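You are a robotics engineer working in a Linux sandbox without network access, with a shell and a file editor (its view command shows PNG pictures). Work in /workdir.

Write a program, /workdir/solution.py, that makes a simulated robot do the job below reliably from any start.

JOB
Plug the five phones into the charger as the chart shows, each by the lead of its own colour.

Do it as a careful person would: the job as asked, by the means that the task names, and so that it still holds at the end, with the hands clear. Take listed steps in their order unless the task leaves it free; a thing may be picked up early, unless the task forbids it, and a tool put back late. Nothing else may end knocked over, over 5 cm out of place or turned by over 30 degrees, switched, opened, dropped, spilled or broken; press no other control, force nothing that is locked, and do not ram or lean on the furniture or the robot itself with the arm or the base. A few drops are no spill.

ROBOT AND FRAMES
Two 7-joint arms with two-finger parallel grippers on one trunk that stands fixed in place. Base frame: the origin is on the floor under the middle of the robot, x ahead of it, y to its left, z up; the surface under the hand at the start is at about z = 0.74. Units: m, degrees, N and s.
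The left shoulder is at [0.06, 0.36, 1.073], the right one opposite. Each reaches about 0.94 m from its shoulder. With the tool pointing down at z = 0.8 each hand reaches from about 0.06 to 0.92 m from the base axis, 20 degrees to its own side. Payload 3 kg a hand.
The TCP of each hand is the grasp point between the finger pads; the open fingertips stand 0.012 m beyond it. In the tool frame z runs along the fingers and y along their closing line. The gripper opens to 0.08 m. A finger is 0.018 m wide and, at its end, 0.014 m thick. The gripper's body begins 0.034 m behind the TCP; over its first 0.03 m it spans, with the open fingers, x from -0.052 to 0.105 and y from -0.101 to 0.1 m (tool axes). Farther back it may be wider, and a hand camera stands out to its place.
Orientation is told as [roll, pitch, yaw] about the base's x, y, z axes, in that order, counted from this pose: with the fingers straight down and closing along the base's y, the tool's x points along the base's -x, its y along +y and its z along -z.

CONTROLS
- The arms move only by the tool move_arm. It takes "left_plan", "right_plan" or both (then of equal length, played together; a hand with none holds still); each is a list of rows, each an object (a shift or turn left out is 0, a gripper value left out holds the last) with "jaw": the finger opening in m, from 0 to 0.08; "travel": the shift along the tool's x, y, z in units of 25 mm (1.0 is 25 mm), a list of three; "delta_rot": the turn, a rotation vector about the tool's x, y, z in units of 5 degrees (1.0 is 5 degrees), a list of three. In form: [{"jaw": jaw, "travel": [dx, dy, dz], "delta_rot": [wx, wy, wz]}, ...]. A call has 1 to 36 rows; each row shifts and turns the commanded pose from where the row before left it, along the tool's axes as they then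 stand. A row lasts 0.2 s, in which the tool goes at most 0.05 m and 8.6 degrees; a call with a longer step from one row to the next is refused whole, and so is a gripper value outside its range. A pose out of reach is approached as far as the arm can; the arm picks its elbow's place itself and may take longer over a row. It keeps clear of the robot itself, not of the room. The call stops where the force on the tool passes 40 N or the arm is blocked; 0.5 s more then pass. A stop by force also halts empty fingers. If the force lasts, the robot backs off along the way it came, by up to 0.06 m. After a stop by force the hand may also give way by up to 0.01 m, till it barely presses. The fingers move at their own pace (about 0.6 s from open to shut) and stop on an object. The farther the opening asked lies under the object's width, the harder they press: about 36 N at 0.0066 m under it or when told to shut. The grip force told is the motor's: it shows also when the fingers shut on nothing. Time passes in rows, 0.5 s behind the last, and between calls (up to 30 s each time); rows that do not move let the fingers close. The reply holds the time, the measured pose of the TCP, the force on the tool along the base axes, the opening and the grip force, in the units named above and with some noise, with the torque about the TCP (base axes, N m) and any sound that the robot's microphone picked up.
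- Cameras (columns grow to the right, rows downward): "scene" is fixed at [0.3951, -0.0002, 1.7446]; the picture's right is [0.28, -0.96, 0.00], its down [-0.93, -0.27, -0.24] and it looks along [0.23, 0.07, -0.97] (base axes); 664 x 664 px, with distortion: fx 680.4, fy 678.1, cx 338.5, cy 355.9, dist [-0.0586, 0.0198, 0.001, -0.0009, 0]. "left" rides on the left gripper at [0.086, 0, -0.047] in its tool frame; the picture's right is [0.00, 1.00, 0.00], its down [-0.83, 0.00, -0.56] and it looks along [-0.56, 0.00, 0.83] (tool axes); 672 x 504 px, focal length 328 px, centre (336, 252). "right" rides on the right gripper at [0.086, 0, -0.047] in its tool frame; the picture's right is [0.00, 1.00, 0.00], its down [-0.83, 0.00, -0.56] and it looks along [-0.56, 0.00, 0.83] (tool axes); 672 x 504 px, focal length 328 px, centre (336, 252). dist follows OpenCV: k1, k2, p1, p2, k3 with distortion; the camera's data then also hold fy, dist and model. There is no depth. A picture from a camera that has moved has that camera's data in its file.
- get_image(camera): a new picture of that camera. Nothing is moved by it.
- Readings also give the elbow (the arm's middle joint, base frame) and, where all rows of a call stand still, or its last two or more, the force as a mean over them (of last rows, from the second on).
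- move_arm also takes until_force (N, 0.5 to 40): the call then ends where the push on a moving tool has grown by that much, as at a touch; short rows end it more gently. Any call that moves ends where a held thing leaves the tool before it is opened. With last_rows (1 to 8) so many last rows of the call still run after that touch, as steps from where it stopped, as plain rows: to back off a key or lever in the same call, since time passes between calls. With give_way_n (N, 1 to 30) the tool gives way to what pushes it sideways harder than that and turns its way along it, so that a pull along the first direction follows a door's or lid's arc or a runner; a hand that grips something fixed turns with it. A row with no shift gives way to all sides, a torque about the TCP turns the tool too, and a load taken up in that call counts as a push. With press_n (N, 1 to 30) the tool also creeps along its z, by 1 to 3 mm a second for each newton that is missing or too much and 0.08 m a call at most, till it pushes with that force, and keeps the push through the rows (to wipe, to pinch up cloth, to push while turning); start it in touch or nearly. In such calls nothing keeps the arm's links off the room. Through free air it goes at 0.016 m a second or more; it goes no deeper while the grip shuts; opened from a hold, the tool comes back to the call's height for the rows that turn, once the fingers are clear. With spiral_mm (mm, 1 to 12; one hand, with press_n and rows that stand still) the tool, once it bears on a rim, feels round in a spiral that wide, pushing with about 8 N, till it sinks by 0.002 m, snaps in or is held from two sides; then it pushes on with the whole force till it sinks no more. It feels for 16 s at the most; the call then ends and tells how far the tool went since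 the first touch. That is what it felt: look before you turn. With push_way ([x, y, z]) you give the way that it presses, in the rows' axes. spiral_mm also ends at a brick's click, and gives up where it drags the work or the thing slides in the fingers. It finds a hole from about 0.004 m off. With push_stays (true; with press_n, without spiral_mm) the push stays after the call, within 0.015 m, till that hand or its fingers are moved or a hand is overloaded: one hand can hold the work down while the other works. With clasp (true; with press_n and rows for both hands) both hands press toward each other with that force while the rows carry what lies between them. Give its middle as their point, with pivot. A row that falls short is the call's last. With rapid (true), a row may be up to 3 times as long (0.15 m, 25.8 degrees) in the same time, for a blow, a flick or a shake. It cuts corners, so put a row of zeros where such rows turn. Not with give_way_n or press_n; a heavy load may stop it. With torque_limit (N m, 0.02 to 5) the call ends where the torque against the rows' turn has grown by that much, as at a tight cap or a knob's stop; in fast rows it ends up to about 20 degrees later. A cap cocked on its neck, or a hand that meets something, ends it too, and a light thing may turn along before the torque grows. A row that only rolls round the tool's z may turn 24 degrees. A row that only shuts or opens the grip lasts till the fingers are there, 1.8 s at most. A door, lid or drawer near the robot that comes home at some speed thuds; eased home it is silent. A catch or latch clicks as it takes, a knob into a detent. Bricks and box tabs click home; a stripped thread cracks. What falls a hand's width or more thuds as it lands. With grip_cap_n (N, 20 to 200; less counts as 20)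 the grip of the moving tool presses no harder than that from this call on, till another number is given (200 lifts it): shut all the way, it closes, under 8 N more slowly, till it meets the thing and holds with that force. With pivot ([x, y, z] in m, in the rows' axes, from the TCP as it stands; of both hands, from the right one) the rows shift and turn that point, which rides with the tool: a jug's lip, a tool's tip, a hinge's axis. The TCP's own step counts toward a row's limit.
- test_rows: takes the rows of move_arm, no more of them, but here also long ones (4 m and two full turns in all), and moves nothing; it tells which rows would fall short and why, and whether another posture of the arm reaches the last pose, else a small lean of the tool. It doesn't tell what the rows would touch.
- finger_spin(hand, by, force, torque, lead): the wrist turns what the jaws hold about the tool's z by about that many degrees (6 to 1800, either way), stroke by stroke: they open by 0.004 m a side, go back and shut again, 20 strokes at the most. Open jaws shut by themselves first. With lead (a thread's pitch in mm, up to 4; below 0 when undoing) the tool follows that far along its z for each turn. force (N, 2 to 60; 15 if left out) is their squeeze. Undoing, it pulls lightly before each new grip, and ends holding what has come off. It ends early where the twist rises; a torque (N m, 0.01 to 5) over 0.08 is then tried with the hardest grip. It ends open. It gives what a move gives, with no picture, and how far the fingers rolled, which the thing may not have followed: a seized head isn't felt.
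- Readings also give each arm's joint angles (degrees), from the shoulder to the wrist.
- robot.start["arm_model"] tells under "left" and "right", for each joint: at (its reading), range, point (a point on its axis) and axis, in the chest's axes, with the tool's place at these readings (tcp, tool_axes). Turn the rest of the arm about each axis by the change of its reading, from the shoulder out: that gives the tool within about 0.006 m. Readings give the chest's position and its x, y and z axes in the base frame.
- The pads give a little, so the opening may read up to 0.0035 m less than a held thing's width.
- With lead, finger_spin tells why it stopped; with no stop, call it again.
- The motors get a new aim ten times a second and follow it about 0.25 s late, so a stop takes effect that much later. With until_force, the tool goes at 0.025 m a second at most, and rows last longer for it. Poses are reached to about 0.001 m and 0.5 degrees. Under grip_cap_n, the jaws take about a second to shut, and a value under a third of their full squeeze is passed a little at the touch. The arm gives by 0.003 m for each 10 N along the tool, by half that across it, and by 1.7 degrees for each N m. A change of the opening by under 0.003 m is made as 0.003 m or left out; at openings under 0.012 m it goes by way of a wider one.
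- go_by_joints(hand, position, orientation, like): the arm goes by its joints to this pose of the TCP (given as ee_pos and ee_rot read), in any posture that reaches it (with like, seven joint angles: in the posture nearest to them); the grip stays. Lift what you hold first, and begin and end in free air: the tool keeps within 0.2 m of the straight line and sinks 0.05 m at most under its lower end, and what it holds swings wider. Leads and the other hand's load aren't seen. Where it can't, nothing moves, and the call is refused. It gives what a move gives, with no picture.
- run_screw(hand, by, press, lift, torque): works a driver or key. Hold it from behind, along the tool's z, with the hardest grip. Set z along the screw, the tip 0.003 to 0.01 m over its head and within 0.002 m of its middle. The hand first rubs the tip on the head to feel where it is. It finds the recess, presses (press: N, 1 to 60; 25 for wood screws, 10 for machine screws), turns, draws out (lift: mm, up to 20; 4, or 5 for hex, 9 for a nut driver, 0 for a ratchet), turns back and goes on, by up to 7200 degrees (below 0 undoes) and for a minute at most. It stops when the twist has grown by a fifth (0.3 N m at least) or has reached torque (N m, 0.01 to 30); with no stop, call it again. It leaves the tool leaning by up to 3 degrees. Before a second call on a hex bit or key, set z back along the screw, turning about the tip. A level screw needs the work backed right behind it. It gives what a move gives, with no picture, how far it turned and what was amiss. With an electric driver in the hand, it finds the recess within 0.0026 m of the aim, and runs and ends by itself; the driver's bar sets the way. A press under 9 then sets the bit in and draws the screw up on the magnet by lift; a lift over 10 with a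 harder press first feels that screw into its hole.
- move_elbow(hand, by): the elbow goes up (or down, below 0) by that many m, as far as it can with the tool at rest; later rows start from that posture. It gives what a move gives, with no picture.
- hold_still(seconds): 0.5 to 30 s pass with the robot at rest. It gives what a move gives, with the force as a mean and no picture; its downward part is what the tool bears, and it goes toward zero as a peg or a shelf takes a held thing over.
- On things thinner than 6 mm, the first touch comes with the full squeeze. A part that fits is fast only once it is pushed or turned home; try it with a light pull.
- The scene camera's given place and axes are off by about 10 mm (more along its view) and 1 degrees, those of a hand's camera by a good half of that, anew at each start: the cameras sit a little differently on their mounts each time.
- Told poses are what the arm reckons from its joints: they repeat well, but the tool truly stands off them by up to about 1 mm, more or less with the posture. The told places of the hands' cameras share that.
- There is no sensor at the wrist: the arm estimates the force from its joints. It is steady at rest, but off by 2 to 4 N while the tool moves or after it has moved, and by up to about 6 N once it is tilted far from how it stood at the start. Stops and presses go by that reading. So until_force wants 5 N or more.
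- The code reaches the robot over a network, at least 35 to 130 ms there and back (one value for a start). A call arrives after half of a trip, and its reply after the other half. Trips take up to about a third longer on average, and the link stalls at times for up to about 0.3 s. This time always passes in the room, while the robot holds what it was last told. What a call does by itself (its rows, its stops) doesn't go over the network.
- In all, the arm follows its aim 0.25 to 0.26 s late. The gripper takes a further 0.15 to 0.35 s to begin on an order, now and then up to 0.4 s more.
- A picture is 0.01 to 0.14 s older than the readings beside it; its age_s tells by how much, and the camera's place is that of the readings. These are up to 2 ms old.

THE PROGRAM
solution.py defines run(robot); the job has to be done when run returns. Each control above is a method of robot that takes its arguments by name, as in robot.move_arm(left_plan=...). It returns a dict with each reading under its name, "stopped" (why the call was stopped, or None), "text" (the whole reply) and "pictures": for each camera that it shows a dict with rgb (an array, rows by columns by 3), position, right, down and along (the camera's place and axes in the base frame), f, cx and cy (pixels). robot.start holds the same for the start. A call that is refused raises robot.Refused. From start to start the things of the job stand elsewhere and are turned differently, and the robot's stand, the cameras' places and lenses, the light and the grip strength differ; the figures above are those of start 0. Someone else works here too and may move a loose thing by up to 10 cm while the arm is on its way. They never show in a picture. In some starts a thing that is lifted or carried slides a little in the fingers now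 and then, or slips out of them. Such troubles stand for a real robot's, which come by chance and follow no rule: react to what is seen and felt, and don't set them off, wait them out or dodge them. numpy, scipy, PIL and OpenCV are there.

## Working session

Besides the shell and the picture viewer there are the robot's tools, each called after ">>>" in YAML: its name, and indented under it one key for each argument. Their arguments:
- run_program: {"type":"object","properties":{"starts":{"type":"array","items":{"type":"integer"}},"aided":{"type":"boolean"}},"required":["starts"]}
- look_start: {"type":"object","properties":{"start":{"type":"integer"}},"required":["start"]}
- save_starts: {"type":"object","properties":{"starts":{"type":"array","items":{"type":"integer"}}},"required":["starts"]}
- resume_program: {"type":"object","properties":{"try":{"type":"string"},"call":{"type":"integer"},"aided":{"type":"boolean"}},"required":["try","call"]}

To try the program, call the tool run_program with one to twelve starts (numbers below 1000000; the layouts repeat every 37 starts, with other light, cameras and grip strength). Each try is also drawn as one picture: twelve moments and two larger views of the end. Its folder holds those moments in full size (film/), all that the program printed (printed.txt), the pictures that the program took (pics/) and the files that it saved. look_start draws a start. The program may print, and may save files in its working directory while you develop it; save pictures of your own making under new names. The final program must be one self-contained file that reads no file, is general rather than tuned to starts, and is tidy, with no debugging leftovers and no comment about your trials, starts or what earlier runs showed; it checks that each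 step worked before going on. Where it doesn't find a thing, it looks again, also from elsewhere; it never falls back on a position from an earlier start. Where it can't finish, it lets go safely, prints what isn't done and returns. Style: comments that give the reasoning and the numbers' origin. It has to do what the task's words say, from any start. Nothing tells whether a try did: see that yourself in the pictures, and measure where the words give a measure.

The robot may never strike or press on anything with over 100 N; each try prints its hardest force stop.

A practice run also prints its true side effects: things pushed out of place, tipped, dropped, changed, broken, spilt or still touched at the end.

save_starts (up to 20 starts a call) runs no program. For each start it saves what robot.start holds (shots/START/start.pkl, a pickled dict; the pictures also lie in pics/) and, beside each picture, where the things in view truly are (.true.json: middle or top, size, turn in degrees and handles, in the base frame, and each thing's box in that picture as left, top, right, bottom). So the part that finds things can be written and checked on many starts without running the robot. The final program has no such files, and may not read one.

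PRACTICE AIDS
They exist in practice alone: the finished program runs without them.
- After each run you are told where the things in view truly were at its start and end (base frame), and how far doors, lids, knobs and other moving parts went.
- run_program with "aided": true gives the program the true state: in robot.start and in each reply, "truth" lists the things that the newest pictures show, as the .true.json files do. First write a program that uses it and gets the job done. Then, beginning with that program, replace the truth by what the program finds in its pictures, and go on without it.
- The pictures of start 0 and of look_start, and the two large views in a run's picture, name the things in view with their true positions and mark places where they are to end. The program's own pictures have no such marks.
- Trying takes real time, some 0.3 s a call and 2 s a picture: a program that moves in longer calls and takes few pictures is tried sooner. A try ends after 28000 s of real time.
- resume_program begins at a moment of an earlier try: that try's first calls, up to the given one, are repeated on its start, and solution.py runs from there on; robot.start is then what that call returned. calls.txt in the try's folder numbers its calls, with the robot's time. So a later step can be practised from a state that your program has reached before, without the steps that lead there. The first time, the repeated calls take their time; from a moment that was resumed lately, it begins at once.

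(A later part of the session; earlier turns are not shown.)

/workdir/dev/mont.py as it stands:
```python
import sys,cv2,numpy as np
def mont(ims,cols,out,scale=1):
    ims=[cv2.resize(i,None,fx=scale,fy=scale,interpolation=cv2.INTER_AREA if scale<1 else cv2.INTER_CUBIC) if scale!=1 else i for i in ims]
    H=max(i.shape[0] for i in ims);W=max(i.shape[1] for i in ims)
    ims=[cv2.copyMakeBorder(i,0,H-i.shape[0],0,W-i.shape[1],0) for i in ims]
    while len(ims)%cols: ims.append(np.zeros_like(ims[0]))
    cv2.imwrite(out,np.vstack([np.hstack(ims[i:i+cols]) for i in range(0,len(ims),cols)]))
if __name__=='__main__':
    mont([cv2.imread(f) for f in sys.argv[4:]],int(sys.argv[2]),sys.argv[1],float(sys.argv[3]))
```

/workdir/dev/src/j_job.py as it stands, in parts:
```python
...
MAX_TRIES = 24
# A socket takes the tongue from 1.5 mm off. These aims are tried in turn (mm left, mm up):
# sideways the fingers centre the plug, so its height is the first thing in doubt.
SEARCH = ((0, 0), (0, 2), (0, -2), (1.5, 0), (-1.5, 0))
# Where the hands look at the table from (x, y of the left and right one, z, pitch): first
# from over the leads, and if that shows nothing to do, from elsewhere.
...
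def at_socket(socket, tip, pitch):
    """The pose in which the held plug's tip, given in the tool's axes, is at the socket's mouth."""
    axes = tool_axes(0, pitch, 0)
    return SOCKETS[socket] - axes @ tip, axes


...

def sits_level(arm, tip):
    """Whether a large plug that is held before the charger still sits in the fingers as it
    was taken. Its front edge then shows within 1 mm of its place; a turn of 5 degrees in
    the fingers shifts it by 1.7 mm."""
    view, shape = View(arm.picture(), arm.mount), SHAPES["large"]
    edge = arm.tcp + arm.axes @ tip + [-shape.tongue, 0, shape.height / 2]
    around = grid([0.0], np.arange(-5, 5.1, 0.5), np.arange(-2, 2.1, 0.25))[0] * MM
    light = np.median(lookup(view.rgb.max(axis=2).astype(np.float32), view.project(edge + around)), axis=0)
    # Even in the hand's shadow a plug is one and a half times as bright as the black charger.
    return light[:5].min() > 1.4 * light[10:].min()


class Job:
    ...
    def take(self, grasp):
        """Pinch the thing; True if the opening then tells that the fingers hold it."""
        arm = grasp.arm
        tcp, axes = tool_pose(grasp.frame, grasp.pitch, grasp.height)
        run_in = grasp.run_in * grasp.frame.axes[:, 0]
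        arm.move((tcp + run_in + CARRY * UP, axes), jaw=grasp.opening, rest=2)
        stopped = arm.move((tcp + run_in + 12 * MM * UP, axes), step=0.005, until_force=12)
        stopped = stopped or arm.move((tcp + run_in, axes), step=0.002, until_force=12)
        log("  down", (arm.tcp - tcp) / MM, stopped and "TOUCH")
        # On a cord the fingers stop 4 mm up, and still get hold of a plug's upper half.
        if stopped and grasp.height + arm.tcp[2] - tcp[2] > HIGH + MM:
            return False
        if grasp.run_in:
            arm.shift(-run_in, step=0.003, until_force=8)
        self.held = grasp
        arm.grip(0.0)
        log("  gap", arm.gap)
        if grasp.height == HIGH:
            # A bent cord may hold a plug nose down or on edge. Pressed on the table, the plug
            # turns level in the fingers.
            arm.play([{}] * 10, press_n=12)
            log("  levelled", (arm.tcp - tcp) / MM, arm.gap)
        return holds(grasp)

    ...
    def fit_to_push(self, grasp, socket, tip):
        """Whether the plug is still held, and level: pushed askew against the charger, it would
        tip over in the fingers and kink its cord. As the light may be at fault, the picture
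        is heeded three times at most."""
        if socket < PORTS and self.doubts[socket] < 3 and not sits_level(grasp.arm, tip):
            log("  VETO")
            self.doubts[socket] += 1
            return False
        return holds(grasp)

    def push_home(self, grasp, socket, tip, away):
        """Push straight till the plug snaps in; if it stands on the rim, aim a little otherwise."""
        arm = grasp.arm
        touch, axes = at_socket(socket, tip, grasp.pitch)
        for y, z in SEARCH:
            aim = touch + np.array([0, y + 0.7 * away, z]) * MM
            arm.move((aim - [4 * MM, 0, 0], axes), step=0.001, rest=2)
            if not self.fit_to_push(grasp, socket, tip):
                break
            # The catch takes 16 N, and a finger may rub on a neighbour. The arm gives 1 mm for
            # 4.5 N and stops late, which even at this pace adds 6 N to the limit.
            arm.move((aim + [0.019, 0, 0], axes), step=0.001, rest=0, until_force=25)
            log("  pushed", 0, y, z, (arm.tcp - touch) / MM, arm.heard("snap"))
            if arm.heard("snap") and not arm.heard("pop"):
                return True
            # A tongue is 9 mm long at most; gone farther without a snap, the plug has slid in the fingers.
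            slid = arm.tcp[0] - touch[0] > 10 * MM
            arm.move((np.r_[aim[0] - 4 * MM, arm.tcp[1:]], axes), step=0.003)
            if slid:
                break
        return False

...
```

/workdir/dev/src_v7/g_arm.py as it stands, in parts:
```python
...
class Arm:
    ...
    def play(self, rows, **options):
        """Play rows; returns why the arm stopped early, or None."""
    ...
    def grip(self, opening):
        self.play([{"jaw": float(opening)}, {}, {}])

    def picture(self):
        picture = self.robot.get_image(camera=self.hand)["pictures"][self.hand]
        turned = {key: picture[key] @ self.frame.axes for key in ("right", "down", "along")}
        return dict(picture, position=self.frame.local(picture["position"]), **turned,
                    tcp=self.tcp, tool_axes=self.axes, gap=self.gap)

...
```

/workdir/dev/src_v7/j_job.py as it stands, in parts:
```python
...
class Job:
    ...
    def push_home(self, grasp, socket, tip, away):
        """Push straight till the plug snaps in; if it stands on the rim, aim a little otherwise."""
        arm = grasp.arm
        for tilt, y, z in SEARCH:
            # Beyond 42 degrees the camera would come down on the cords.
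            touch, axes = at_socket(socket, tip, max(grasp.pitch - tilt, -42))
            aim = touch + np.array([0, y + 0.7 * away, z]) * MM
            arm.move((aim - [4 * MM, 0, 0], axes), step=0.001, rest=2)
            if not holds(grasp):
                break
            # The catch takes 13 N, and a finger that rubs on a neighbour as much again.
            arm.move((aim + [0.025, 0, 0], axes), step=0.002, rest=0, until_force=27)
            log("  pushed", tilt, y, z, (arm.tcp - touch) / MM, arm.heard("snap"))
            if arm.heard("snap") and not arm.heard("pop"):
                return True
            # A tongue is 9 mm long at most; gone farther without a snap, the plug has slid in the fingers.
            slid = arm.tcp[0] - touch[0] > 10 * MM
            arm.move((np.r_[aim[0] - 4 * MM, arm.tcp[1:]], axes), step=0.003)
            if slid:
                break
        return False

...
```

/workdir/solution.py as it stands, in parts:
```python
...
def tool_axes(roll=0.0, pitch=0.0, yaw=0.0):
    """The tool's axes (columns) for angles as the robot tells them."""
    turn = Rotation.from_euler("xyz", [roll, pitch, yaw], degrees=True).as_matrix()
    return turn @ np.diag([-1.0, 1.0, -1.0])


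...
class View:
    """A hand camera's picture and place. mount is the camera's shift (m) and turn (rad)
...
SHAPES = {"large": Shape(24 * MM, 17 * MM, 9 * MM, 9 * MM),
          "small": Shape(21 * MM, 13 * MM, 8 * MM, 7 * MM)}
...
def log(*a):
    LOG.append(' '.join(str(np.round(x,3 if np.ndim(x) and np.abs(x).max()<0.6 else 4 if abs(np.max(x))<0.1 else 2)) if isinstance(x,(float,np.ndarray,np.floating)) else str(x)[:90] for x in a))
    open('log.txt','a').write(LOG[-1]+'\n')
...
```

```bash
cd /workdir/dev; python3 - <<'E'
p='src/j_job.py'; s=open(p).read()
def rep(a,b):
    global s
    assert s.count(a)==1,a
    s=s.replace(a,b)
rep('''# A socket takes the tongue from 1.5 mm off. These aims are tried in turn (mm left, mm up):
# sideways the fingers centre the plug, so its height is the first thing in doubt.
SEARCH = ((0, 0), (0, 2), (0, -2), (1.5, 0), (-1.5, 0))
''','''# A socket takes the tongue from 1.5 mm and 5 degrees off. These aims are tried in turn (degrees
# nose up, mm left, mm up). A plug whose sleeve lay on a cord is held 6 degrees nose down;
# sideways the fingers centre it, so its height is the next thing in doubt.
SEARCH = ((0, 0, 0), (6, 0, 1), (0, 0, 2), (0, 0, -2), (0, 1.5, 0), (0, -1.5, 0))
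''')
rep('def sits_level(arm, tip):','def sits_level(grasp, tip):')
rep('''    view, shape = View(arm.picture(), arm.mount), SHAPES["large"]
    edge = arm.tcp + arm.axes @ tip + [-shape.tongue, 0, shape.height / 2]
''','''    arm, shape = grasp.arm, SHAPES["large"]
    view = View(arm.picture(), arm.mount)
    edge = arm.tcp + arm.axes @ (tip + [-shape.tongue, 0, shape.height / 2] @ tool_axes(0, grasp.pitch, 0))
''')
rep('not sits_level(grasp.arm, tip)','not sits_level(grasp, tip)')
rep('''        touch, axes = at_socket(socket, tip, grasp.pitch)
        for y, z in SEARCH:
''','''        for tilt, y, z in SEARCH:
            touch, axes = at_socket(socket, tip, grasp.pitch - tilt)
''')
rep('log("  pushed", 0, y, z','log("  pushed", tilt, y, z')
rep('''            # A bent cord may hold a plug nose down or on edge. Pressed on the table, the plug
            # turns level in the fingers.''','''            # A bent cord may hold a plug's tail up. Pressed on the table, the plug turns
            # level in the fingers.''')
open(p,'w').write(s)
p='src/g_arm.py'; s=open(p).read()
rep('''        self.play([{"jaw": float(opening)}, {}, {}])
''','''        """Set the opening. A jolt that stops the call halts the fingers too, so it is told again."""
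        for _ in range(2):
            if not self.play([{"jaw": float(opening)}, {}, {}]):
                break
''')
open(p,'w').write(s)
E
cp -r src src_v8; cd ..; dev/final.sh; awk 'length>108' solution.py; python3 -m pyflakes solution.py 2>&1 | head; sed -n '/^def sits_level/,/^class Job/p' solution.py; grep -n "\.grip(" solution.py
```

```text
1594 solution.py
python3.13: No module named pyflakes
def sits_level(grasp, tip):
    """Whether a large plug that is held before the charger still sits in the fingers as it
    was taken. Its front edge then shows within 1 mm of its place; a turn of 5 degrees in
    the fingers shifts it by 1.7 mm."""
    arm, shape = grasp.arm, SHAPES["large"]
    view = View(arm.picture(), arm.mount)
    edge = arm.tcp + arm.axes @ (tip + [-shape.tongue, 0, shape.height / 2] @ tool_axes(0, grasp.pitch, 0))
    around = grid([0.0], np.arange(-5, 5.1, 0.5), np.arange(-2, 2.1, 0.25))[0] * MM
    light = np.median(lookup(view.rgb.max(axis=2).astype(np.float32), view.project(edge + around)), axis=0)
    # Even in the hand's shadow a plug is one and a half times as bright as the black charger.
    return light[:5].min() > 1.4 * light[10:].min()


class Job:
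781:        arm.grip(OPEN)
1385:        arm.grip(0.0)
1494:            arm.grip(0.022)
1495:            arm.grip(0.012)
1550:            arm.grip(pinch)
```

>>> run_program:
  starts: [222,223,224,225,226,227,228,229,230,231]
  aided: false

```text
start 222: the program ran to its end; ended at 839 s after 449 calls; force stops 0; side effects: none; picture: runs/055_start222/film.png
truly, at the start (base frame, m): red charging lead middle [0.638, 0.331, 0.742]; red small plug middle [0.77, 0.3, 0.744], turned -117.0 degrees; red large plug middle [0.741, 0.242, 0.744], turned -117.0 degrees; yellow charging lead middle [0.477, 0.034, 0.741]; yellow small plug middle [0.601, 0.089, 0.744], turned -80.0 degrees; yellow large plug middle [0.613, 0.026, 0.744], turned -80.0 degrees; green charging lead middle [0.567, 0.058, 0.744]; green small plug middle [0.698, 0.086, 0.744], turned -94.0 degrees; green large plug middle [0.694, 0.022, 0.744], turned -94.0 degrees; blue charging lead middle [0.625, -0.126, 0.742]; blue small plug middle [0.76, -0.138, 0.744], turned -81.0 degrees; blue large plug middle [0.751, -0.074, 0.744], turned -81.0 degrees; white charging lead middle [0.591, -0.25, 0.742]; white small plug middle [0.722, -0.284, 0.744], turned -91.0 degrees; white large plug middle [0.724, -0.22, 0.744], turned -91.0 degrees; boxed battery middle [0.699, 0.51, 0.748], turned -90.0 degrees
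truly, at the end (base frame, m): red charging lead middle [0.661, 0.181, 0.758]; red small plug middle [0.776, 0.307, 0.774], turned -90.0 degrees; red large plug middle [0.776, 0.054, 0.774], turned -90.0 degrees; yellow charging lead middle [0.657, 0.107, 0.756]; yellow small plug middle [0.776, 0.223, 0.774], turned -90.0 degrees; yellow large plug middle [0.777, -0.006, 0.774], turned -90.0 degrees; green charging lead middle [0.649, 0.088, 0.755]; green small plug middle [0.776, 0.139, 0.774], turned -90.0 degrees; green large plug middle [0.776, 0.025, 0.774], turned -90.0 degrees; blue charging lead middle [0.647, -0.113, 0.756]; blue small plug middle [0.776, -0.151, 0.774], turned -90.0 degrees; blue large plug middle [0.777, -0.066, 0.774], turned -90.0 degrees; white charging lead middle [0.653, -0.136, 0.759]; white small plug middle [0.776, -0.235, 0.774], turned -90.0 degrees; white large plug middle [0.776, -0.036, 0.775], turned -89.0 degrees; phone body middle [0.577, -0.518, 0.748], turned -90.0 degrees
truly, parts that move: brown box right front ear turns from 90 (shut) to 0 (open) degrees: -0 at the start, -0 to -0 on the way, -0 at the end
The large blue plug did not go in, and has to be taken anew.
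All five phones are plugged in as the chart shows.

start 223: the program ran to its end; ended at 773 s after 410 calls; force stops 0; side effects: none; picture: runs/055_start223/film.png
truly, at the start (base frame, m): red charging lead middle [0.586, 0.338, 0.742]; red small plug middle [0.713, 0.289, 0.744], turned -125.0 degrees; red large plug middle [0.676, 0.236, 0.744], turned -125.0 degrees; yellow charging lead middle [0.531, 0.147, 0.742]; yellow small plug middle [0.665, 0.17, 0.744], turned -94.0 degrees; yellow large plug middle [0.66, 0.106, 0.744], turned -94.0 degrees; green charging lead middle [0.57, -0.015, 0.742]; green small plug middle [0.688, 0.051, 0.744], turned -74.0 degrees; green large plug middle [0.706, -0.01, 0.744], turned -74.0 degrees; blue charging lead middle [0.529, -0.111, 0.743]; blue small plug middle [0.661, -0.138, 0.744], turned -90.0 degrees; blue large plug middle [0.661, -0.074, 0.744], turned -86.0 degrees; white charging lead middle [0.475, -0.166, 0.743]; white small plug middle [0.589, -0.252, 0.744], turned -116.0 degrees; white large plug middle [0.596, -0.197, 0.745], turned -120.0 degrees; boxed battery middle [0.649, 0.51, 0.748], turned -90.0 degrees
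truly, at the end (base frame, m): red charging lead middle [0.611, 0.181, 0.758]; red small plug middle [0.726, 0.307, 0.774], turned -90.0 degrees; red large plug middle [0.726, 0.054, 0.774], turned -90.0 degrees; yellow charging lead middle [0.607, 0.108, 0.758]; yellow small plug middle [0.726, 0.223, 0.774], turned -90.0 degrees; yellow large plug middle [0.726, -0.006, 0.774], turned -90.0 degrees; green charging lead middle [0.598, 0.084, 0.755]; green small plug middle [0.726, 0.139, 0.774], turned -90.0 degrees; green large plug middle [0.727, 0.024, 0.774], turned -90.0 degrees; blue charging lead middle [0.596, -0.107, 0.757]; blue small plug middle [0.726, -0.151, 0.774], turned -90.0 degrees; blue large plug middle [0.727, -0.066, 0.774], turned -90.0 degrees; white charging lead middle [0.603, -0.136, 0.758]; white small plug middle [0.726, -0.234, 0.774], turned -90.0 degrees; white large plug middle [0.726, -0.036, 0.775], turned -89.0 degrees; phone body middle [0.527, -0.518, 0.748], turned -90.0 degrees
All five phones are plugged in as the chart shows.

start 224: the program ran to its end; ended at 751 s after 415 calls; force stops 0; side effects: none; picture: runs/055_start224/film.png
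truly, at the start (base frame, m): red charging lead middle [0.544, 0.215, 0.742]; red small plug middle [0.679, 0.215, 0.744], turned -103.0 degrees; red large plug middle [0.665, 0.153, 0.744], turned -103.0 degrees; yellow charging lead middle [0.494, 0.012, 0.742]; yellow small plug middle [0.629, 0.004, 0.744], turned -107.0 degrees; yellow large plug middle [0.61, -0.057, 0.744], turned -107.0 degrees; green charging lead middle [0.578, 0.038, 0.742]; green small plug middle [0.704, -0.017, 0.744], turned -128.0 degrees; green large plug middle [0.661, -0.065, 0.744], turned -119.0 degrees; blue charging lead middle [0.614, -0.116, 0.742]; blue small plug middle [0.717, -0.201, 0.744], turned -119.0 degrees; blue large plug middle [0.748, -0.145, 0.744], turned -119.0 degrees; white charging lead middle [0.59, -0.338, 0.742]; white small plug middle [0.719, -0.38, 0.744], turned -94.0 degrees; white large plug middle [0.724, -0.316, 0.744], turned -94.0 degrees; boxed battery middle [0.699, 0.41, 0.748], turned -90.0 degrees
truly, at the end (base frame, m): red charging lead middle [0.66, 0.081, 0.758]; red small plug middle [0.776, 0.207, 0.774], turned -90.0 degrees; red large plug middle [0.776, -0.046, 0.774], turned -90.0 degrees; yellow charging lead middle [0.657, 0.005, 0.757]; yellow small plug middle [0.776, 0.123, 0.774], turned -90.0 degrees; yellow large plug middle [0.777, -0.106, 0.774], turned -90.0 degrees; green charging lead middle [0.649, -0.009, 0.754]; green small plug middle [0.776, 0.039, 0.774], turned -90.0 degrees; green large plug middle [0.776, -0.076, 0.774], turned -90.0 degrees; blue charging lead middle [0.647, -0.219, 0.755]; blue small plug middle [0.776, -0.251, 0.774], turned -90.0 degrees; blue large plug middle [0.776, -0.166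, 0.774], turned -90.0 degrees; white charging lead middle [0.653, -0.236, 0.758]; white small plug middle [0.776, -0.335, 0.774], turned -90.0 degrees; white large plug middle [0.777, -0.136, 0.774], turned -90.0 degrees; brown box right front ear middle [0.563, 0.532, 0.741], turned to -0.0 degrees (shut 90.0, open 0.0)
truly, parts that move: brown box right front ear turns from 90 (shut) to 0 (open) degrees: -0 at the start, -0 to -0 on the way, -0 at the end
All five phones are plugged in as the chart shows.

start 225: the program ran to its end; ended at 771 s after 413 calls; force stops 0; side effects: none; picture: runs/055_start225/film.png
truly, at the start (base frame, m): red charging lead middle [0.484, 0.32, 0.742]; red small plug middle [0.618, 0.301, 0.744], turned -112.0 degrees; red large plug middle [0.594, 0.242, 0.744], turned -112.0 degrees; yellow charging lead middle [0.456, 0.147, 0.742]; yellow small plug middle [0.582, 0.199, 0.744], turned -81.0 degrees; yellow large plug middle [0.592, 0.136, 0.744], turned -81.0 degrees; green charging lead middle [0.523, 0.052, 0.742]; green small plug middle [0.658, 0.049, 0.744], turned -105.0 degrees; green large plug middle [0.642, -0.013, 0.744], turned -105.0 degrees; blue charging lead middle [0.454, -0.114, 0.742]; blue small plug middle [0.588, -0.101, 0.744], turned -71.0 degrees; blue large plug middle [0.567, -0.041, 0.744], turned -71.0 degrees; white charging lead middle [0.533, -0.203, 0.742]; white small plug middle [0.655, -0.262, 0.744], turned -102.0 degrees; white large plug middle [0.669, -0.199, 0.744], turned -102.0 degrees; boxed battery middle [0.599, 0.51, 0.748], turned -90.0 degrees
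truly, at the end (base frame, m): red charging lead middle [0.561, 0.181, 0.757]; red small plug middle [0.676, 0.307, 0.774], turned -90.0 degrees; red large plug middle [0.677, 0.054, 0.774], turned -90.0 degrees; yellow charging lead middle [0.557, 0.109, 0.757]; yellow small plug middle [0.676, 0.223, 0.774], turned -90.0 degrees; yellow large plug middle [0.677, -0.006, 0.774], turned -90.0 degrees; green charging lead middle [0.548, 0.084, 0.755]; green small plug middle [0.676, 0.139, 0.774], turned -90.0 degrees; green large plug middle [0.676, 0.024, 0.774], turned -90.0 degrees; blue charging lead middle [0.547, -0.114, 0.755]; blue small plug middle [0.676, -0.151, 0.774], turned -90.0 degrees; blue large plug middle [0.677, -0.066, 0.774], turned -90.0 degrees; white charging lead middle [0.553, -0.137, 0.758]; white small plug middle [0.676, -0.235, 0.774], turned -90.0 degrees; white large plug middle [0.677, -0.036, 0.774], turned -90.0 degrees; phone body middle [0.477, -0.518, 0.748], turned -90.0 degrees
All five phones are plugged in as the chart shows.

start 226: the program ran to its end; ended at 986 s after 511 calls; force stops 0; side effects: none; picture: runs/055_start226/film.png
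truly, at the start (base frame, m): red charging lead middle [0.531, 0.045, 0.743]; red small plug middle [0.625, 0.153, 0.744], turned -57.0 degrees; red large plug middle [0.654, 0.087, 0.745], turned -50.0 degrees; yellow charging lead middle [0.607, 0.107, 0.742]; yellow small plug middle [0.74, 0.084, 0.744], turned -114.0 degrees; yellow large plug middle [0.715, 0.026, 0.744], turned -113.0 degrees; green charging lead middle [0.636, -0.111, 0.743]; green small plug middle [0.74, -0.023, 0.744], turned -67.0 degrees; green large plug middle [0.765, -0.082, 0.744], turned -67.0 degrees; blue charging lead middle [0.553, -0.167, 0.743]; blue small plug middle [0.687, -0.181, 0.744], turned -86.0 degrees; blue large plug middle [0.681, -0.121, 0.744], turned -83.0 degrees; white charging lead middle [0.628, -0.233, 0.743]; white small plug middle [0.718, -0.337, 0.744], turned -126.0 degrees; white large plug middle [0.753, -0.284, 0.744], turned -125.0 degrees; boxed battery middle [0.699, 0.36, 0.748], turned -90.0 degrees
truly, at the end (base frame, m): red charging lead middle [0.721, 0.023, 0.763]; red small plug middle [0.776, 0.157, 0.774], turned -90.0 degrees; red large plug middle [0.777, -0.095, 0.774], turned -90.0 degrees; yellow charging lead middle [0.668, -0.057, 0.757]; yellow small plug middle [0.776, 0.073, 0.774], turned -90.0 degrees; yellow large plug middle [0.776, -0.156, 0.774], turned -90.0 degrees; green charging lead middle [0.649, -0.077, 0.755]; green small plug middle [0.776, -0.011, 0.774], turned -90.0 degrees; green large plug middle [0.777, -0.126, 0.774], turned -90.0 degrees; blue charging lead middle [0.648, -0.271, 0.756]; blue small plug middle [0.776, -0.301, 0.774], turned -90.0 degrees; blue large plug middle [0.777, -0.216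, 0.774], turned -90.0 degrees; white charging lead middle [0.653, -0.284, 0.756]; white small plug middle [0.776, -0.385, 0.774], turned -90.0 degrees; white large plug middle [0.777, -0.186, 0.774], turned -90.0 degrees; brown box right front ear middle [0.563, 0.482, 0.741], turned to -0.0 degrees (shut 90.0, open 0.0)
truly, parts that move: brown box right front ear turns from 90 (shut) to 0 (open) degrees: -0 at the start, -0 to -0 on the way, -0 at the end
The large white plug has slipped in the fingers, or out of them.
All five phones are plugged in as the chart shows.

start 227: the program ran to its end; ended at 977 s after 522 calls; force stops 0; side effects: none; picture: runs/055_start227/film.png
truly, at the start (base frame, m): red charging lead middle [0.486, 0.059, 0.741]; red small plug middle [0.608, 0.117, 0.744], turned -78.0 degrees; red large plug middle [0.622, 0.055, 0.744], turned -78.0 degrees; yellow charging lead middle [0.625, 0.019, 0.743]; yellow small plug middle [0.739, 0.087, 0.744], turned -71.0 degrees; yellow large plug middle [0.76, 0.027, 0.744], turned -71.0 degrees; green charging lead middle [0.604, -0.107, 0.743]; green small plug middle [0.715, -0.028, 0.744], turned -68.0 degrees; green large plug middle [0.737, -0.089, 0.744], turned -68.0 degrees; blue charging lead middle [0.615, -0.186, 0.743]; blue small plug middle [0.751, -0.205, 0.744], turned -85.0 degrees; blue large plug middle [0.741, -0.143, 0.744], turned -81.0 degrees; white charging lead middle [0.496, -0.224, 0.742]; white small plug middle [0.628, -0.249, 0.744], turned -87.0 degrees; white large plug middle [0.628, -0.185, 0.745], turned -86.0 degrees; boxed battery middle [0.699, 0.41, 0.748], turned -90.0 degrees
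truly, at the end (base frame, m): red charging lead middle [0.661, 0.081, 0.756]; red small plug middle [0.776, 0.207, 0.774], turned -90.0 degrees; red large plug middle [0.777, -0.046, 0.774], turned -90.0 degrees; yellow charging lead middle [0.656, 0.012, 0.756]; yellow small plug middle [0.776, 0.123, 0.774], turned -90.0 degrees; yellow large plug middle [0.776, -0.106, 0.774], turned -90.0 degrees; green charging lead middle [0.662, -0.062, 0.755]; green small plug middle [0.776, 0.039, 0.774], turned -90.0 degrees; green large plug middle [0.777, -0.076, 0.774], turned -90.0 degrees; blue charging lead middle [0.65, -0.187, 0.755]; blue small plug middle [0.776, -0.251, 0.774], turned -90.0 degrees; blue large plug middle [0.776, -0.166, 0.774], turned -90.0 degrees; white charging lead middle [0.653, -0.237, 0.757]; white small plug middle [0.776, -0.335, 0.774], turned -90.0 degrees; white large plug middle [0.776, -0.136, 0.774], turned -90.0 degrees; brown box right front ear middle [0.563, 0.532, 0.741], turned to -0.0 degrees (shut 90.0, open 0.0)
truly, parts that move: brown box right front ear turns from 90 (shut) to 0 (open) degrees: -0 at the start, -0 to -0 on the way, -0 at the end; brown box inner wall turns from 90 (shut) to 0 (open) degrees: -0 at the start, -0 to -0 on the way, -0 at the end; brown box wall top turns from 90 (shut) to 0 (open) degrees: -0 at the start, -0 to -0 on the way, -0 at the end; brown box front wall turns from 90 (shut) to 0 (open) degrees: -0 at the start, -0 to -0 on the way, -0 at the end
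The large yellow plug did not go in, and has to be taken anew.
All five phones are plugged in as the chart shows.

start 228: the program ran to its end; ended at 701 s after 377 calls; force stops 0; side effects: none; picture: runs/055_start228/film.png
truly, at the start (base frame, m): red charging lead middle [0.542, 0.398, 0.742]; red small plug middle [0.673, 0.363, 0.744], turned -118.0 degrees; red large plug middle [0.643, 0.307, 0.744], turned -118.0 degrees; yellow charging lead middle [0.624, 0.25, 0.742]; yellow small plug middle [0.752, 0.294, 0.744], turned -84.0 degrees; yellow large plug middle [0.759, 0.231, 0.744], turned -84.0 degrees; green charging lead middle [0.566, 0.159, 0.742]; green small plug middle [0.697, 0.125, 0.744], turned -118.0 degrees; green large plug middle [0.667, 0.068, 0.744], turned -118.0 degrees; blue charging lead middle [0.581, -0.017, 0.742]; blue small plug middle [0.689, -0.099, 0.744], turned -114.0 degrees; blue large plug middle [0.715, -0.041, 0.744], turned -114.0 degrees; white charging lead middle [0.572, -0.201, 0.742]; white small plug middle [0.707, -0.219, 0.744], turned -84.0 degrees; white large plug middle [0.7, -0.155, 0.744], turned -84.0 degrees
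truly, at the end (base frame, m): red charging lead middle [0.66, 0.23, 0.758]; red small plug middle [0.776, 0.357, 0.774], turned -90.0 degrees; red large plug middle [0.776, 0.104, 0.774], turned -90.0 degrees; yellow charging lead middle [0.657, 0.162, 0.756]; yellow small plug middle [0.776, 0.273, 0.774], turned -90.0 degrees; yellow large plug middle [0.776, 0.044, 0.774], turned -90.0 degrees; green charging lead middle [0.647, 0.132, 0.756]; green small plug middle [0.776, 0.189, 0.774], turned -90.0 degrees; green large plug middle [0.776, 0.074, 0.774], turned -90.0 degrees; blue charging lead middle [0.647, -0.063, 0.755]; blue small plug middle [0.776, -0.1, 0.774], turned -90.0 degrees; blue large plug middle [0.776, -0.016, 0.774], turned -90.0 degrees; white charging lead middle [0.653, -0.087, 0.758]; white small plug middle [0.776, -0.185, 0.774], turned -90.0 degrees; white large plug middle [0.776, 0.014, 0.774], turned -90.0 degrees; phone body middle [0.577, -0.468, 0.748], turned -90.0 degrees
All five phones are plugged in as the chart shows.

start 229: the program ran to its end; ended at 754 s after 409 calls; force stops 0; side effects: none; picture: runs/055_start229/film.png
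truly, at the start (base frame, m): red charging lead middle [0.549, 0.193, 0.742]; red small plug middle [0.683, 0.174, 0.744], turned -112.0 degrees; red large plug middle [0.66, 0.115, 0.744], turned -112.0 degrees; yellow charging lead middle [0.484, 0.044, 0.742]; yellow small plug middle [0.62, 0.041, 0.744], turned -105.0 degrees; yellow large plug middle [0.604, -0.021, 0.744], turned -105.0 degrees; green charging lead middle [0.533, -0.203, 0.743]; green small plug middle [0.63, -0.102, 0.744], turned -58.0 degrees; green large plug middle [0.656, -0.159, 0.744], turned -58.0 degrees; blue charging lead middle [0.545, -0.28, 0.743]; blue small plug middle [0.678, -0.27, 0.744], turned -77.0 degrees; blue large plug middle [0.662, -0.208, 0.744], turned -70.0 degrees; white charging lead middle [0.542, -0.409, 0.742]; white small plug middle [0.673, -0.373, 0.744], turned -61.0 degrees; white large plug middle [0.642, -0.317, 0.744], turned -61.0 degrees
truly, at the end (base frame, m): red charging lead middle [0.611, 0.031, 0.757]; red small plug middle [0.726, 0.157, 0.774], turned -90.0 degrees; red large plug middle [0.726, -0.095, 0.774], turned -90.0 degrees; yellow charging lead middle [0.607, -0.041, 0.756]; yellow small plug middle [0.726, 0.073, 0.774], turned -90.0 degrees; yellow large plug middle [0.727, -0.156, 0.774], turned -90.0 degrees; green charging lead middle [0.615, -0.116, 0.756]; green small plug middle [0.726, -0.011, 0.774], turned -90.0 degrees; green large plug middle [0.726, -0.126, 0.774], turned -89.0 degrees; blue charging lead middle [0.598, -0.245, 0.755]; blue small plug middle [0.726, -0.301, 0.774], turned -90.0 degrees; blue large plug middle [0.726, -0.216, 0.774], turned -90.0 degrees; white charging lead middle [0.603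, -0.285, 0.756]; white small plug middle [0.726, -0.385, 0.774], turned -90.0 degrees; white large plug middle [0.727, -0.186, 0.774], turned -90.0 degrees; boxed battery middle [0.649, 0.36, 0.748], turned -90.0 degrees
truly, parts that move: brown box right front ear turns from 90 (shut) to 0 (open) degrees: -0 at the start, -0 to -0 on the way, -0 at the end
All five phones are plugged in as the chart shows.

start 230: the program ran to its end; ended at 775 s after 422 calls; force stops 0; side effects: none; picture: runs/055_start230/film.png
truly, at the start (base frame, m): red charging lead middle [0.526, 0.362, 0.742]; red small plug middle [0.659, 0.388, 0.744], turned -92.0 degrees; red large plug middle [0.656, 0.324, 0.744], turned -92.0 degrees; yellow charging lead middle [0.518, 0.197, 0.742]; yellow small plug middle [0.645, 0.243, 0.744], turned -84.0 degrees; yellow large plug middle [0.653, 0.18, 0.744], turned -84.0 degrees; green charging lead middle [0.626, 0.062, 0.743]; green small plug middle [0.73, 0.148, 0.744], turned -64.0 degrees; green large plug middle [0.758, 0.091, 0.744], turned -64.0 degrees; blue charging lead middle [0.63, -0.027, 0.743]; blue small plug middle [0.755, -0.081, 0.744], turned -100.0 degrees; blue large plug middle [0.765, -0.017, 0.744], turned -98.0 degrees; white charging lead middle [0.512, -0.09, 0.743]; white small plug middle [0.647, -0.105, 0.744], turned -83.0 degrees; white large plug middle [0.638, -0.04, 0.745], turned -82.0 degrees; boxed battery middle [0.699, 0.56, 0.748], turned -90.0 degrees
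truly, at the end (base frame, m): red charging lead middle [0.661, 0.231, 0.757]; red small plug middle [0.776, 0.357, 0.774], turned -90.0 degrees; red large plug middle [0.776, 0.104, 0.774], turned -90.0 degrees; yellow charging lead middle [0.657, 0.159, 0.756]; yellow small plug middle [0.776, 0.273, 0.774], turned -90.0 degrees; yellow large plug middle [0.776, 0.044, 0.774], turned -90.0 degrees; green charging lead middle [0.663, 0.086, 0.756]; green small plug middle [0.776, 0.189, 0.774], turned -90.0 degrees; green large plug middle [0.776, 0.074, 0.774], turned -90.0 degrees; blue charging lead middle [0.651, -0.044, 0.755]; blue small plug middle [0.776, -0.101, 0.774], turned -90.0 degrees; blue large plug middle [0.776, -0.016, 0.774], turned -90.0 degrees; white charging lead middle [0.653, -0.086, 0.756]; white small plug middle [0.776, -0.185, 0.774], turned -90.0 degrees; white large plug middle [0.776, 0.014, 0.774], turned -90.0 degrees; phone body middle [0.577, -0.468, 0.748], turned -90.0 degrees
All five phones are plugged in as the chart shows.

start 231: the program ran to its end; ended at 827 s after 435 calls; force stops 0; side effects: none; picture: runs/055_start231/film.png
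truly, at the start (base frame, m): red charging lead middle [0.547, 0.197, 0.742]; red small plug middle [0.647, 0.289, 0.744], turned -61.0 degrees; red large plug middle [0.678, 0.233, 0.744], turned -61.0 degrees; yellow charging lead middle [0.53, 0.007, 0.743]; yellow small plug middle [0.665, 0.048, 0.744], turned -84.0 degrees; yellow large plug middle [0.659, -0.02, 0.745], turned -86.0 degrees; green charging lead middle [0.619, 0.004, 0.743]; green small plug middle [0.756, -0.001, 0.744], turned -106.0 degrees; green large plug middle [0.735, -0.061, 0.744], turned -102.0 degrees; blue charging lead middle [0.524, -0.059, 0.744]; blue small plug middle [0.637, -0.135, 0.744], turned -109.0 degrees; blue large plug middle [0.659, -0.074, 0.744], turned -109.0 degrees; white charging lead middle [0.611, -0.297, 0.742]; white small plug middle [0.746, -0.277, 0.744], turned -68.0 degrees; white large plug middle [0.722, -0.218, 0.744], turned -68.0 degrees; phone body middle [0.577, -0.568, 0.748], turned -90.0 degrees
truly, at the end (base frame, m): red charging lead middle [0.661, 0.131, 0.757]; red small plug middle [0.776, 0.257, 0.774], turned -90.0 degrees; red large plug middle [0.777, 0.004, 0.774], turned -90.0 degrees; yellow charging lead middle [0.66, 0.061, 0.757]; yellow small plug middle [0.776, 0.173, 0.774], turned -90.0 degrees; yellow large plug middle [0.776, -0.056, 0.775], turned -90.0 degrees; green charging lead middle [0.65, 0.051, 0.755]; green small plug middle [0.776, 0.089, 0.774], turned -90.0 degrees; green large plug middle [0.776, -0.025, 0.774], turned -90.0 degrees; blue charging lead middle [0.647, -0.163, 0.755]; blue large plug middle [0.776, -0.116, 0.774], turned -90.0 degrees; white charging lead middle [0.653, -0.186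, 0.758]; white small plug middle [0.776, -0.285, 0.774], turned -90.0 degrees; white large plug middle [0.777, -0.086, 0.774], turned -90.0 degrees; phone body middle [0.577, -0.568, 0.748], turned -90.0 degrees; boxed battery middle [0.699, 0.46, 0.748], turned -90.0 degrees
truly, parts that move: brown box right front ear turns from 90 (shut) to 0 (open) degrees: -0 at the start, -0 to -0 on the way, -0 at the end
All five phones are plugged in as the chart shows.
```

View /workdir/runs/055_start231/film.png

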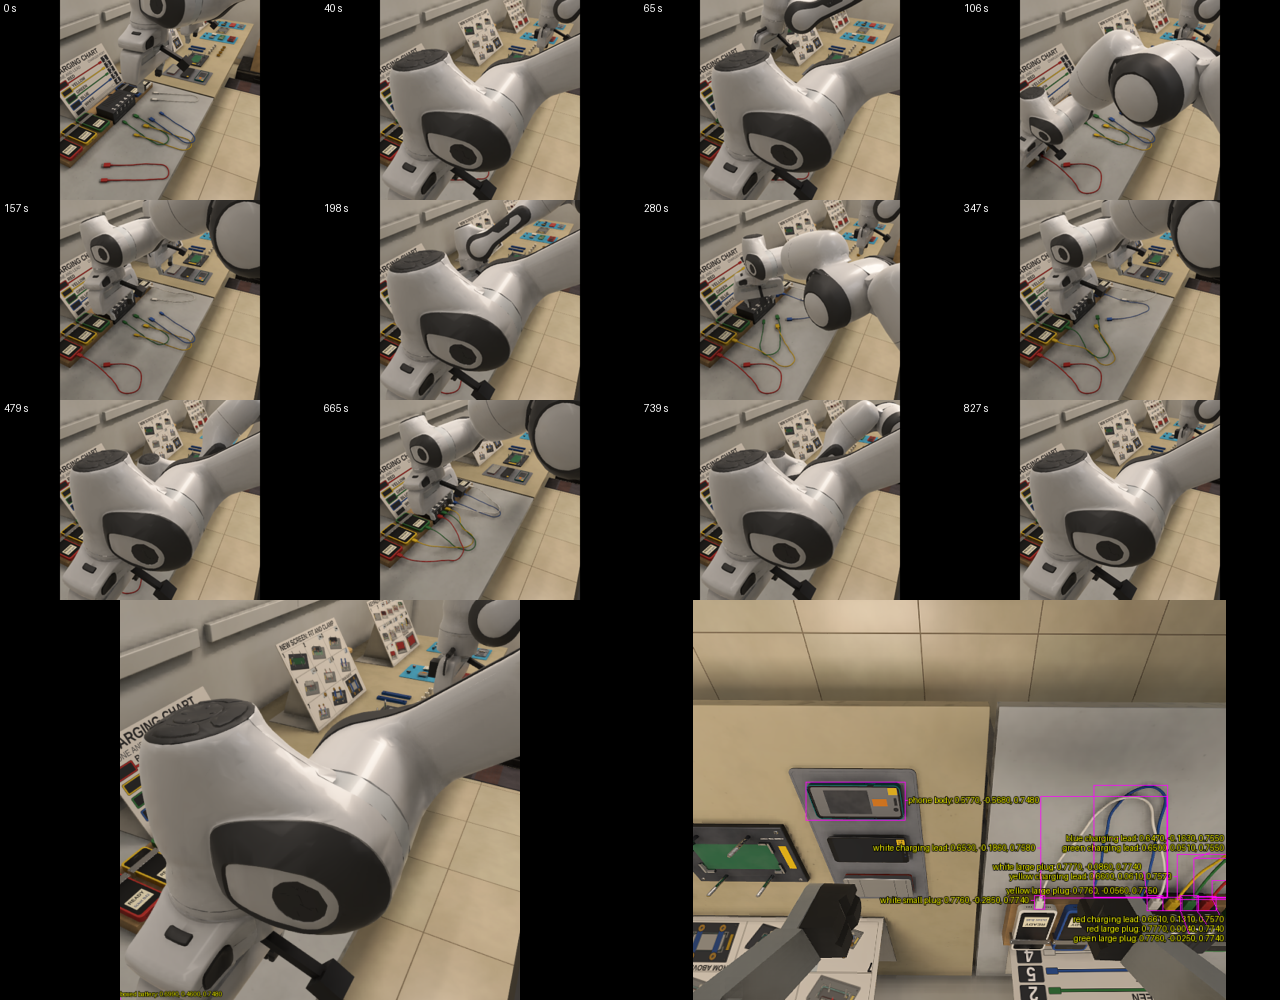

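```bash
cd /workdir; python3 dev/mont.py v/a.png 2 1.0 $(ls runs/055_start231/pics/*.png | tail -2) $(ls runs/055_start226/pics/*.png | tail -2); ls runs/055_start231/pics/*.png | tail -2
```

```text
runs/055_start231/pics/482_left.png
runs/055_start231/pics/485_right.png
```

View /workdir/v/a.png

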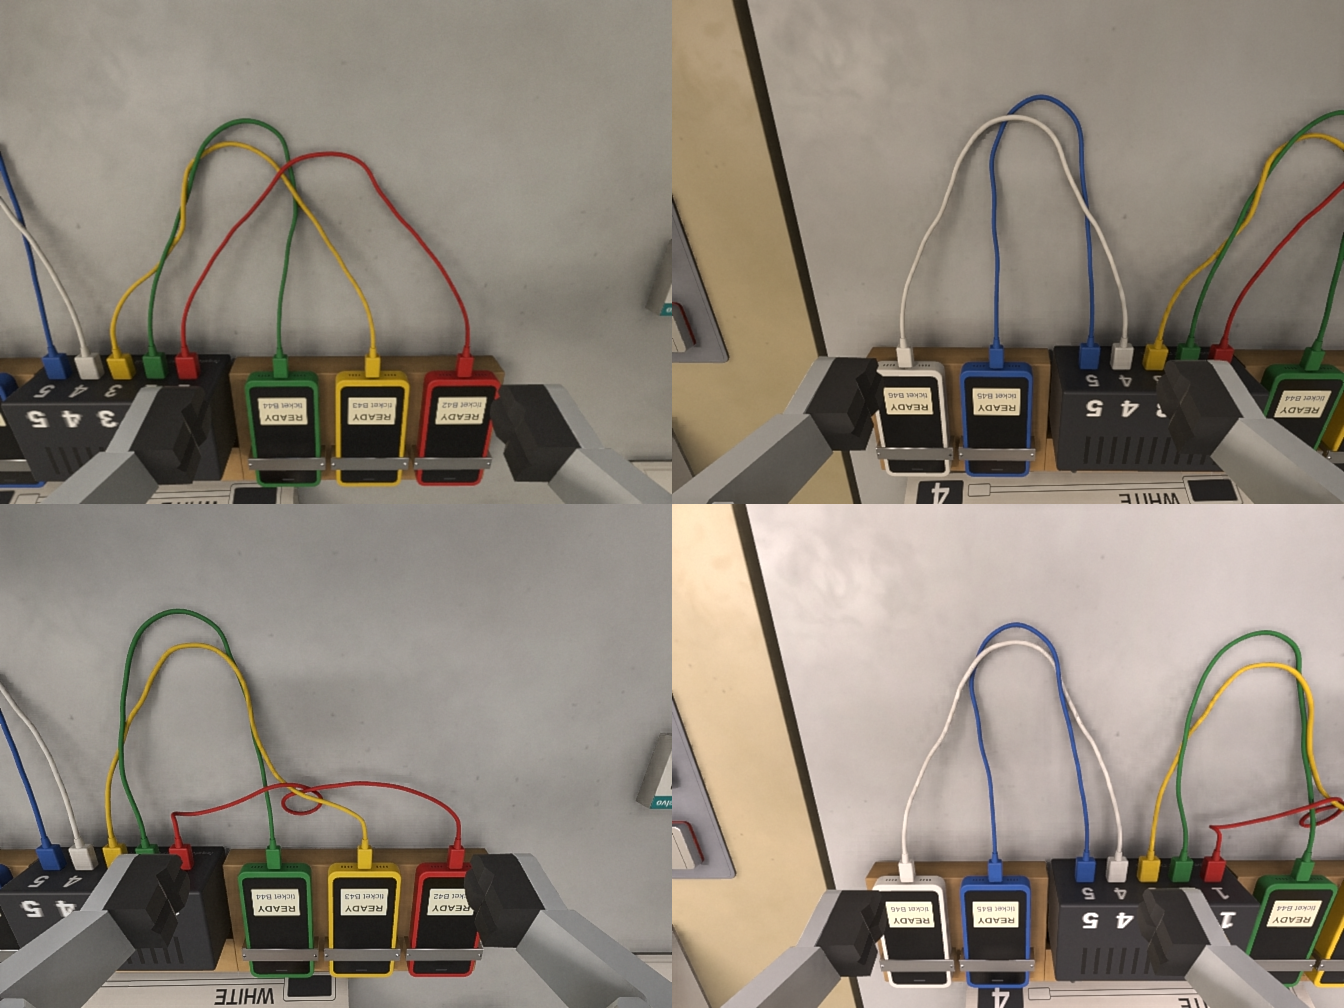

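```bash
cd /workdir; cp solution.py dev/final_v8.py; md5sum solution.py
```

```text
c71a7b3aa357cd1a50db337f9947b429  solution.py
```

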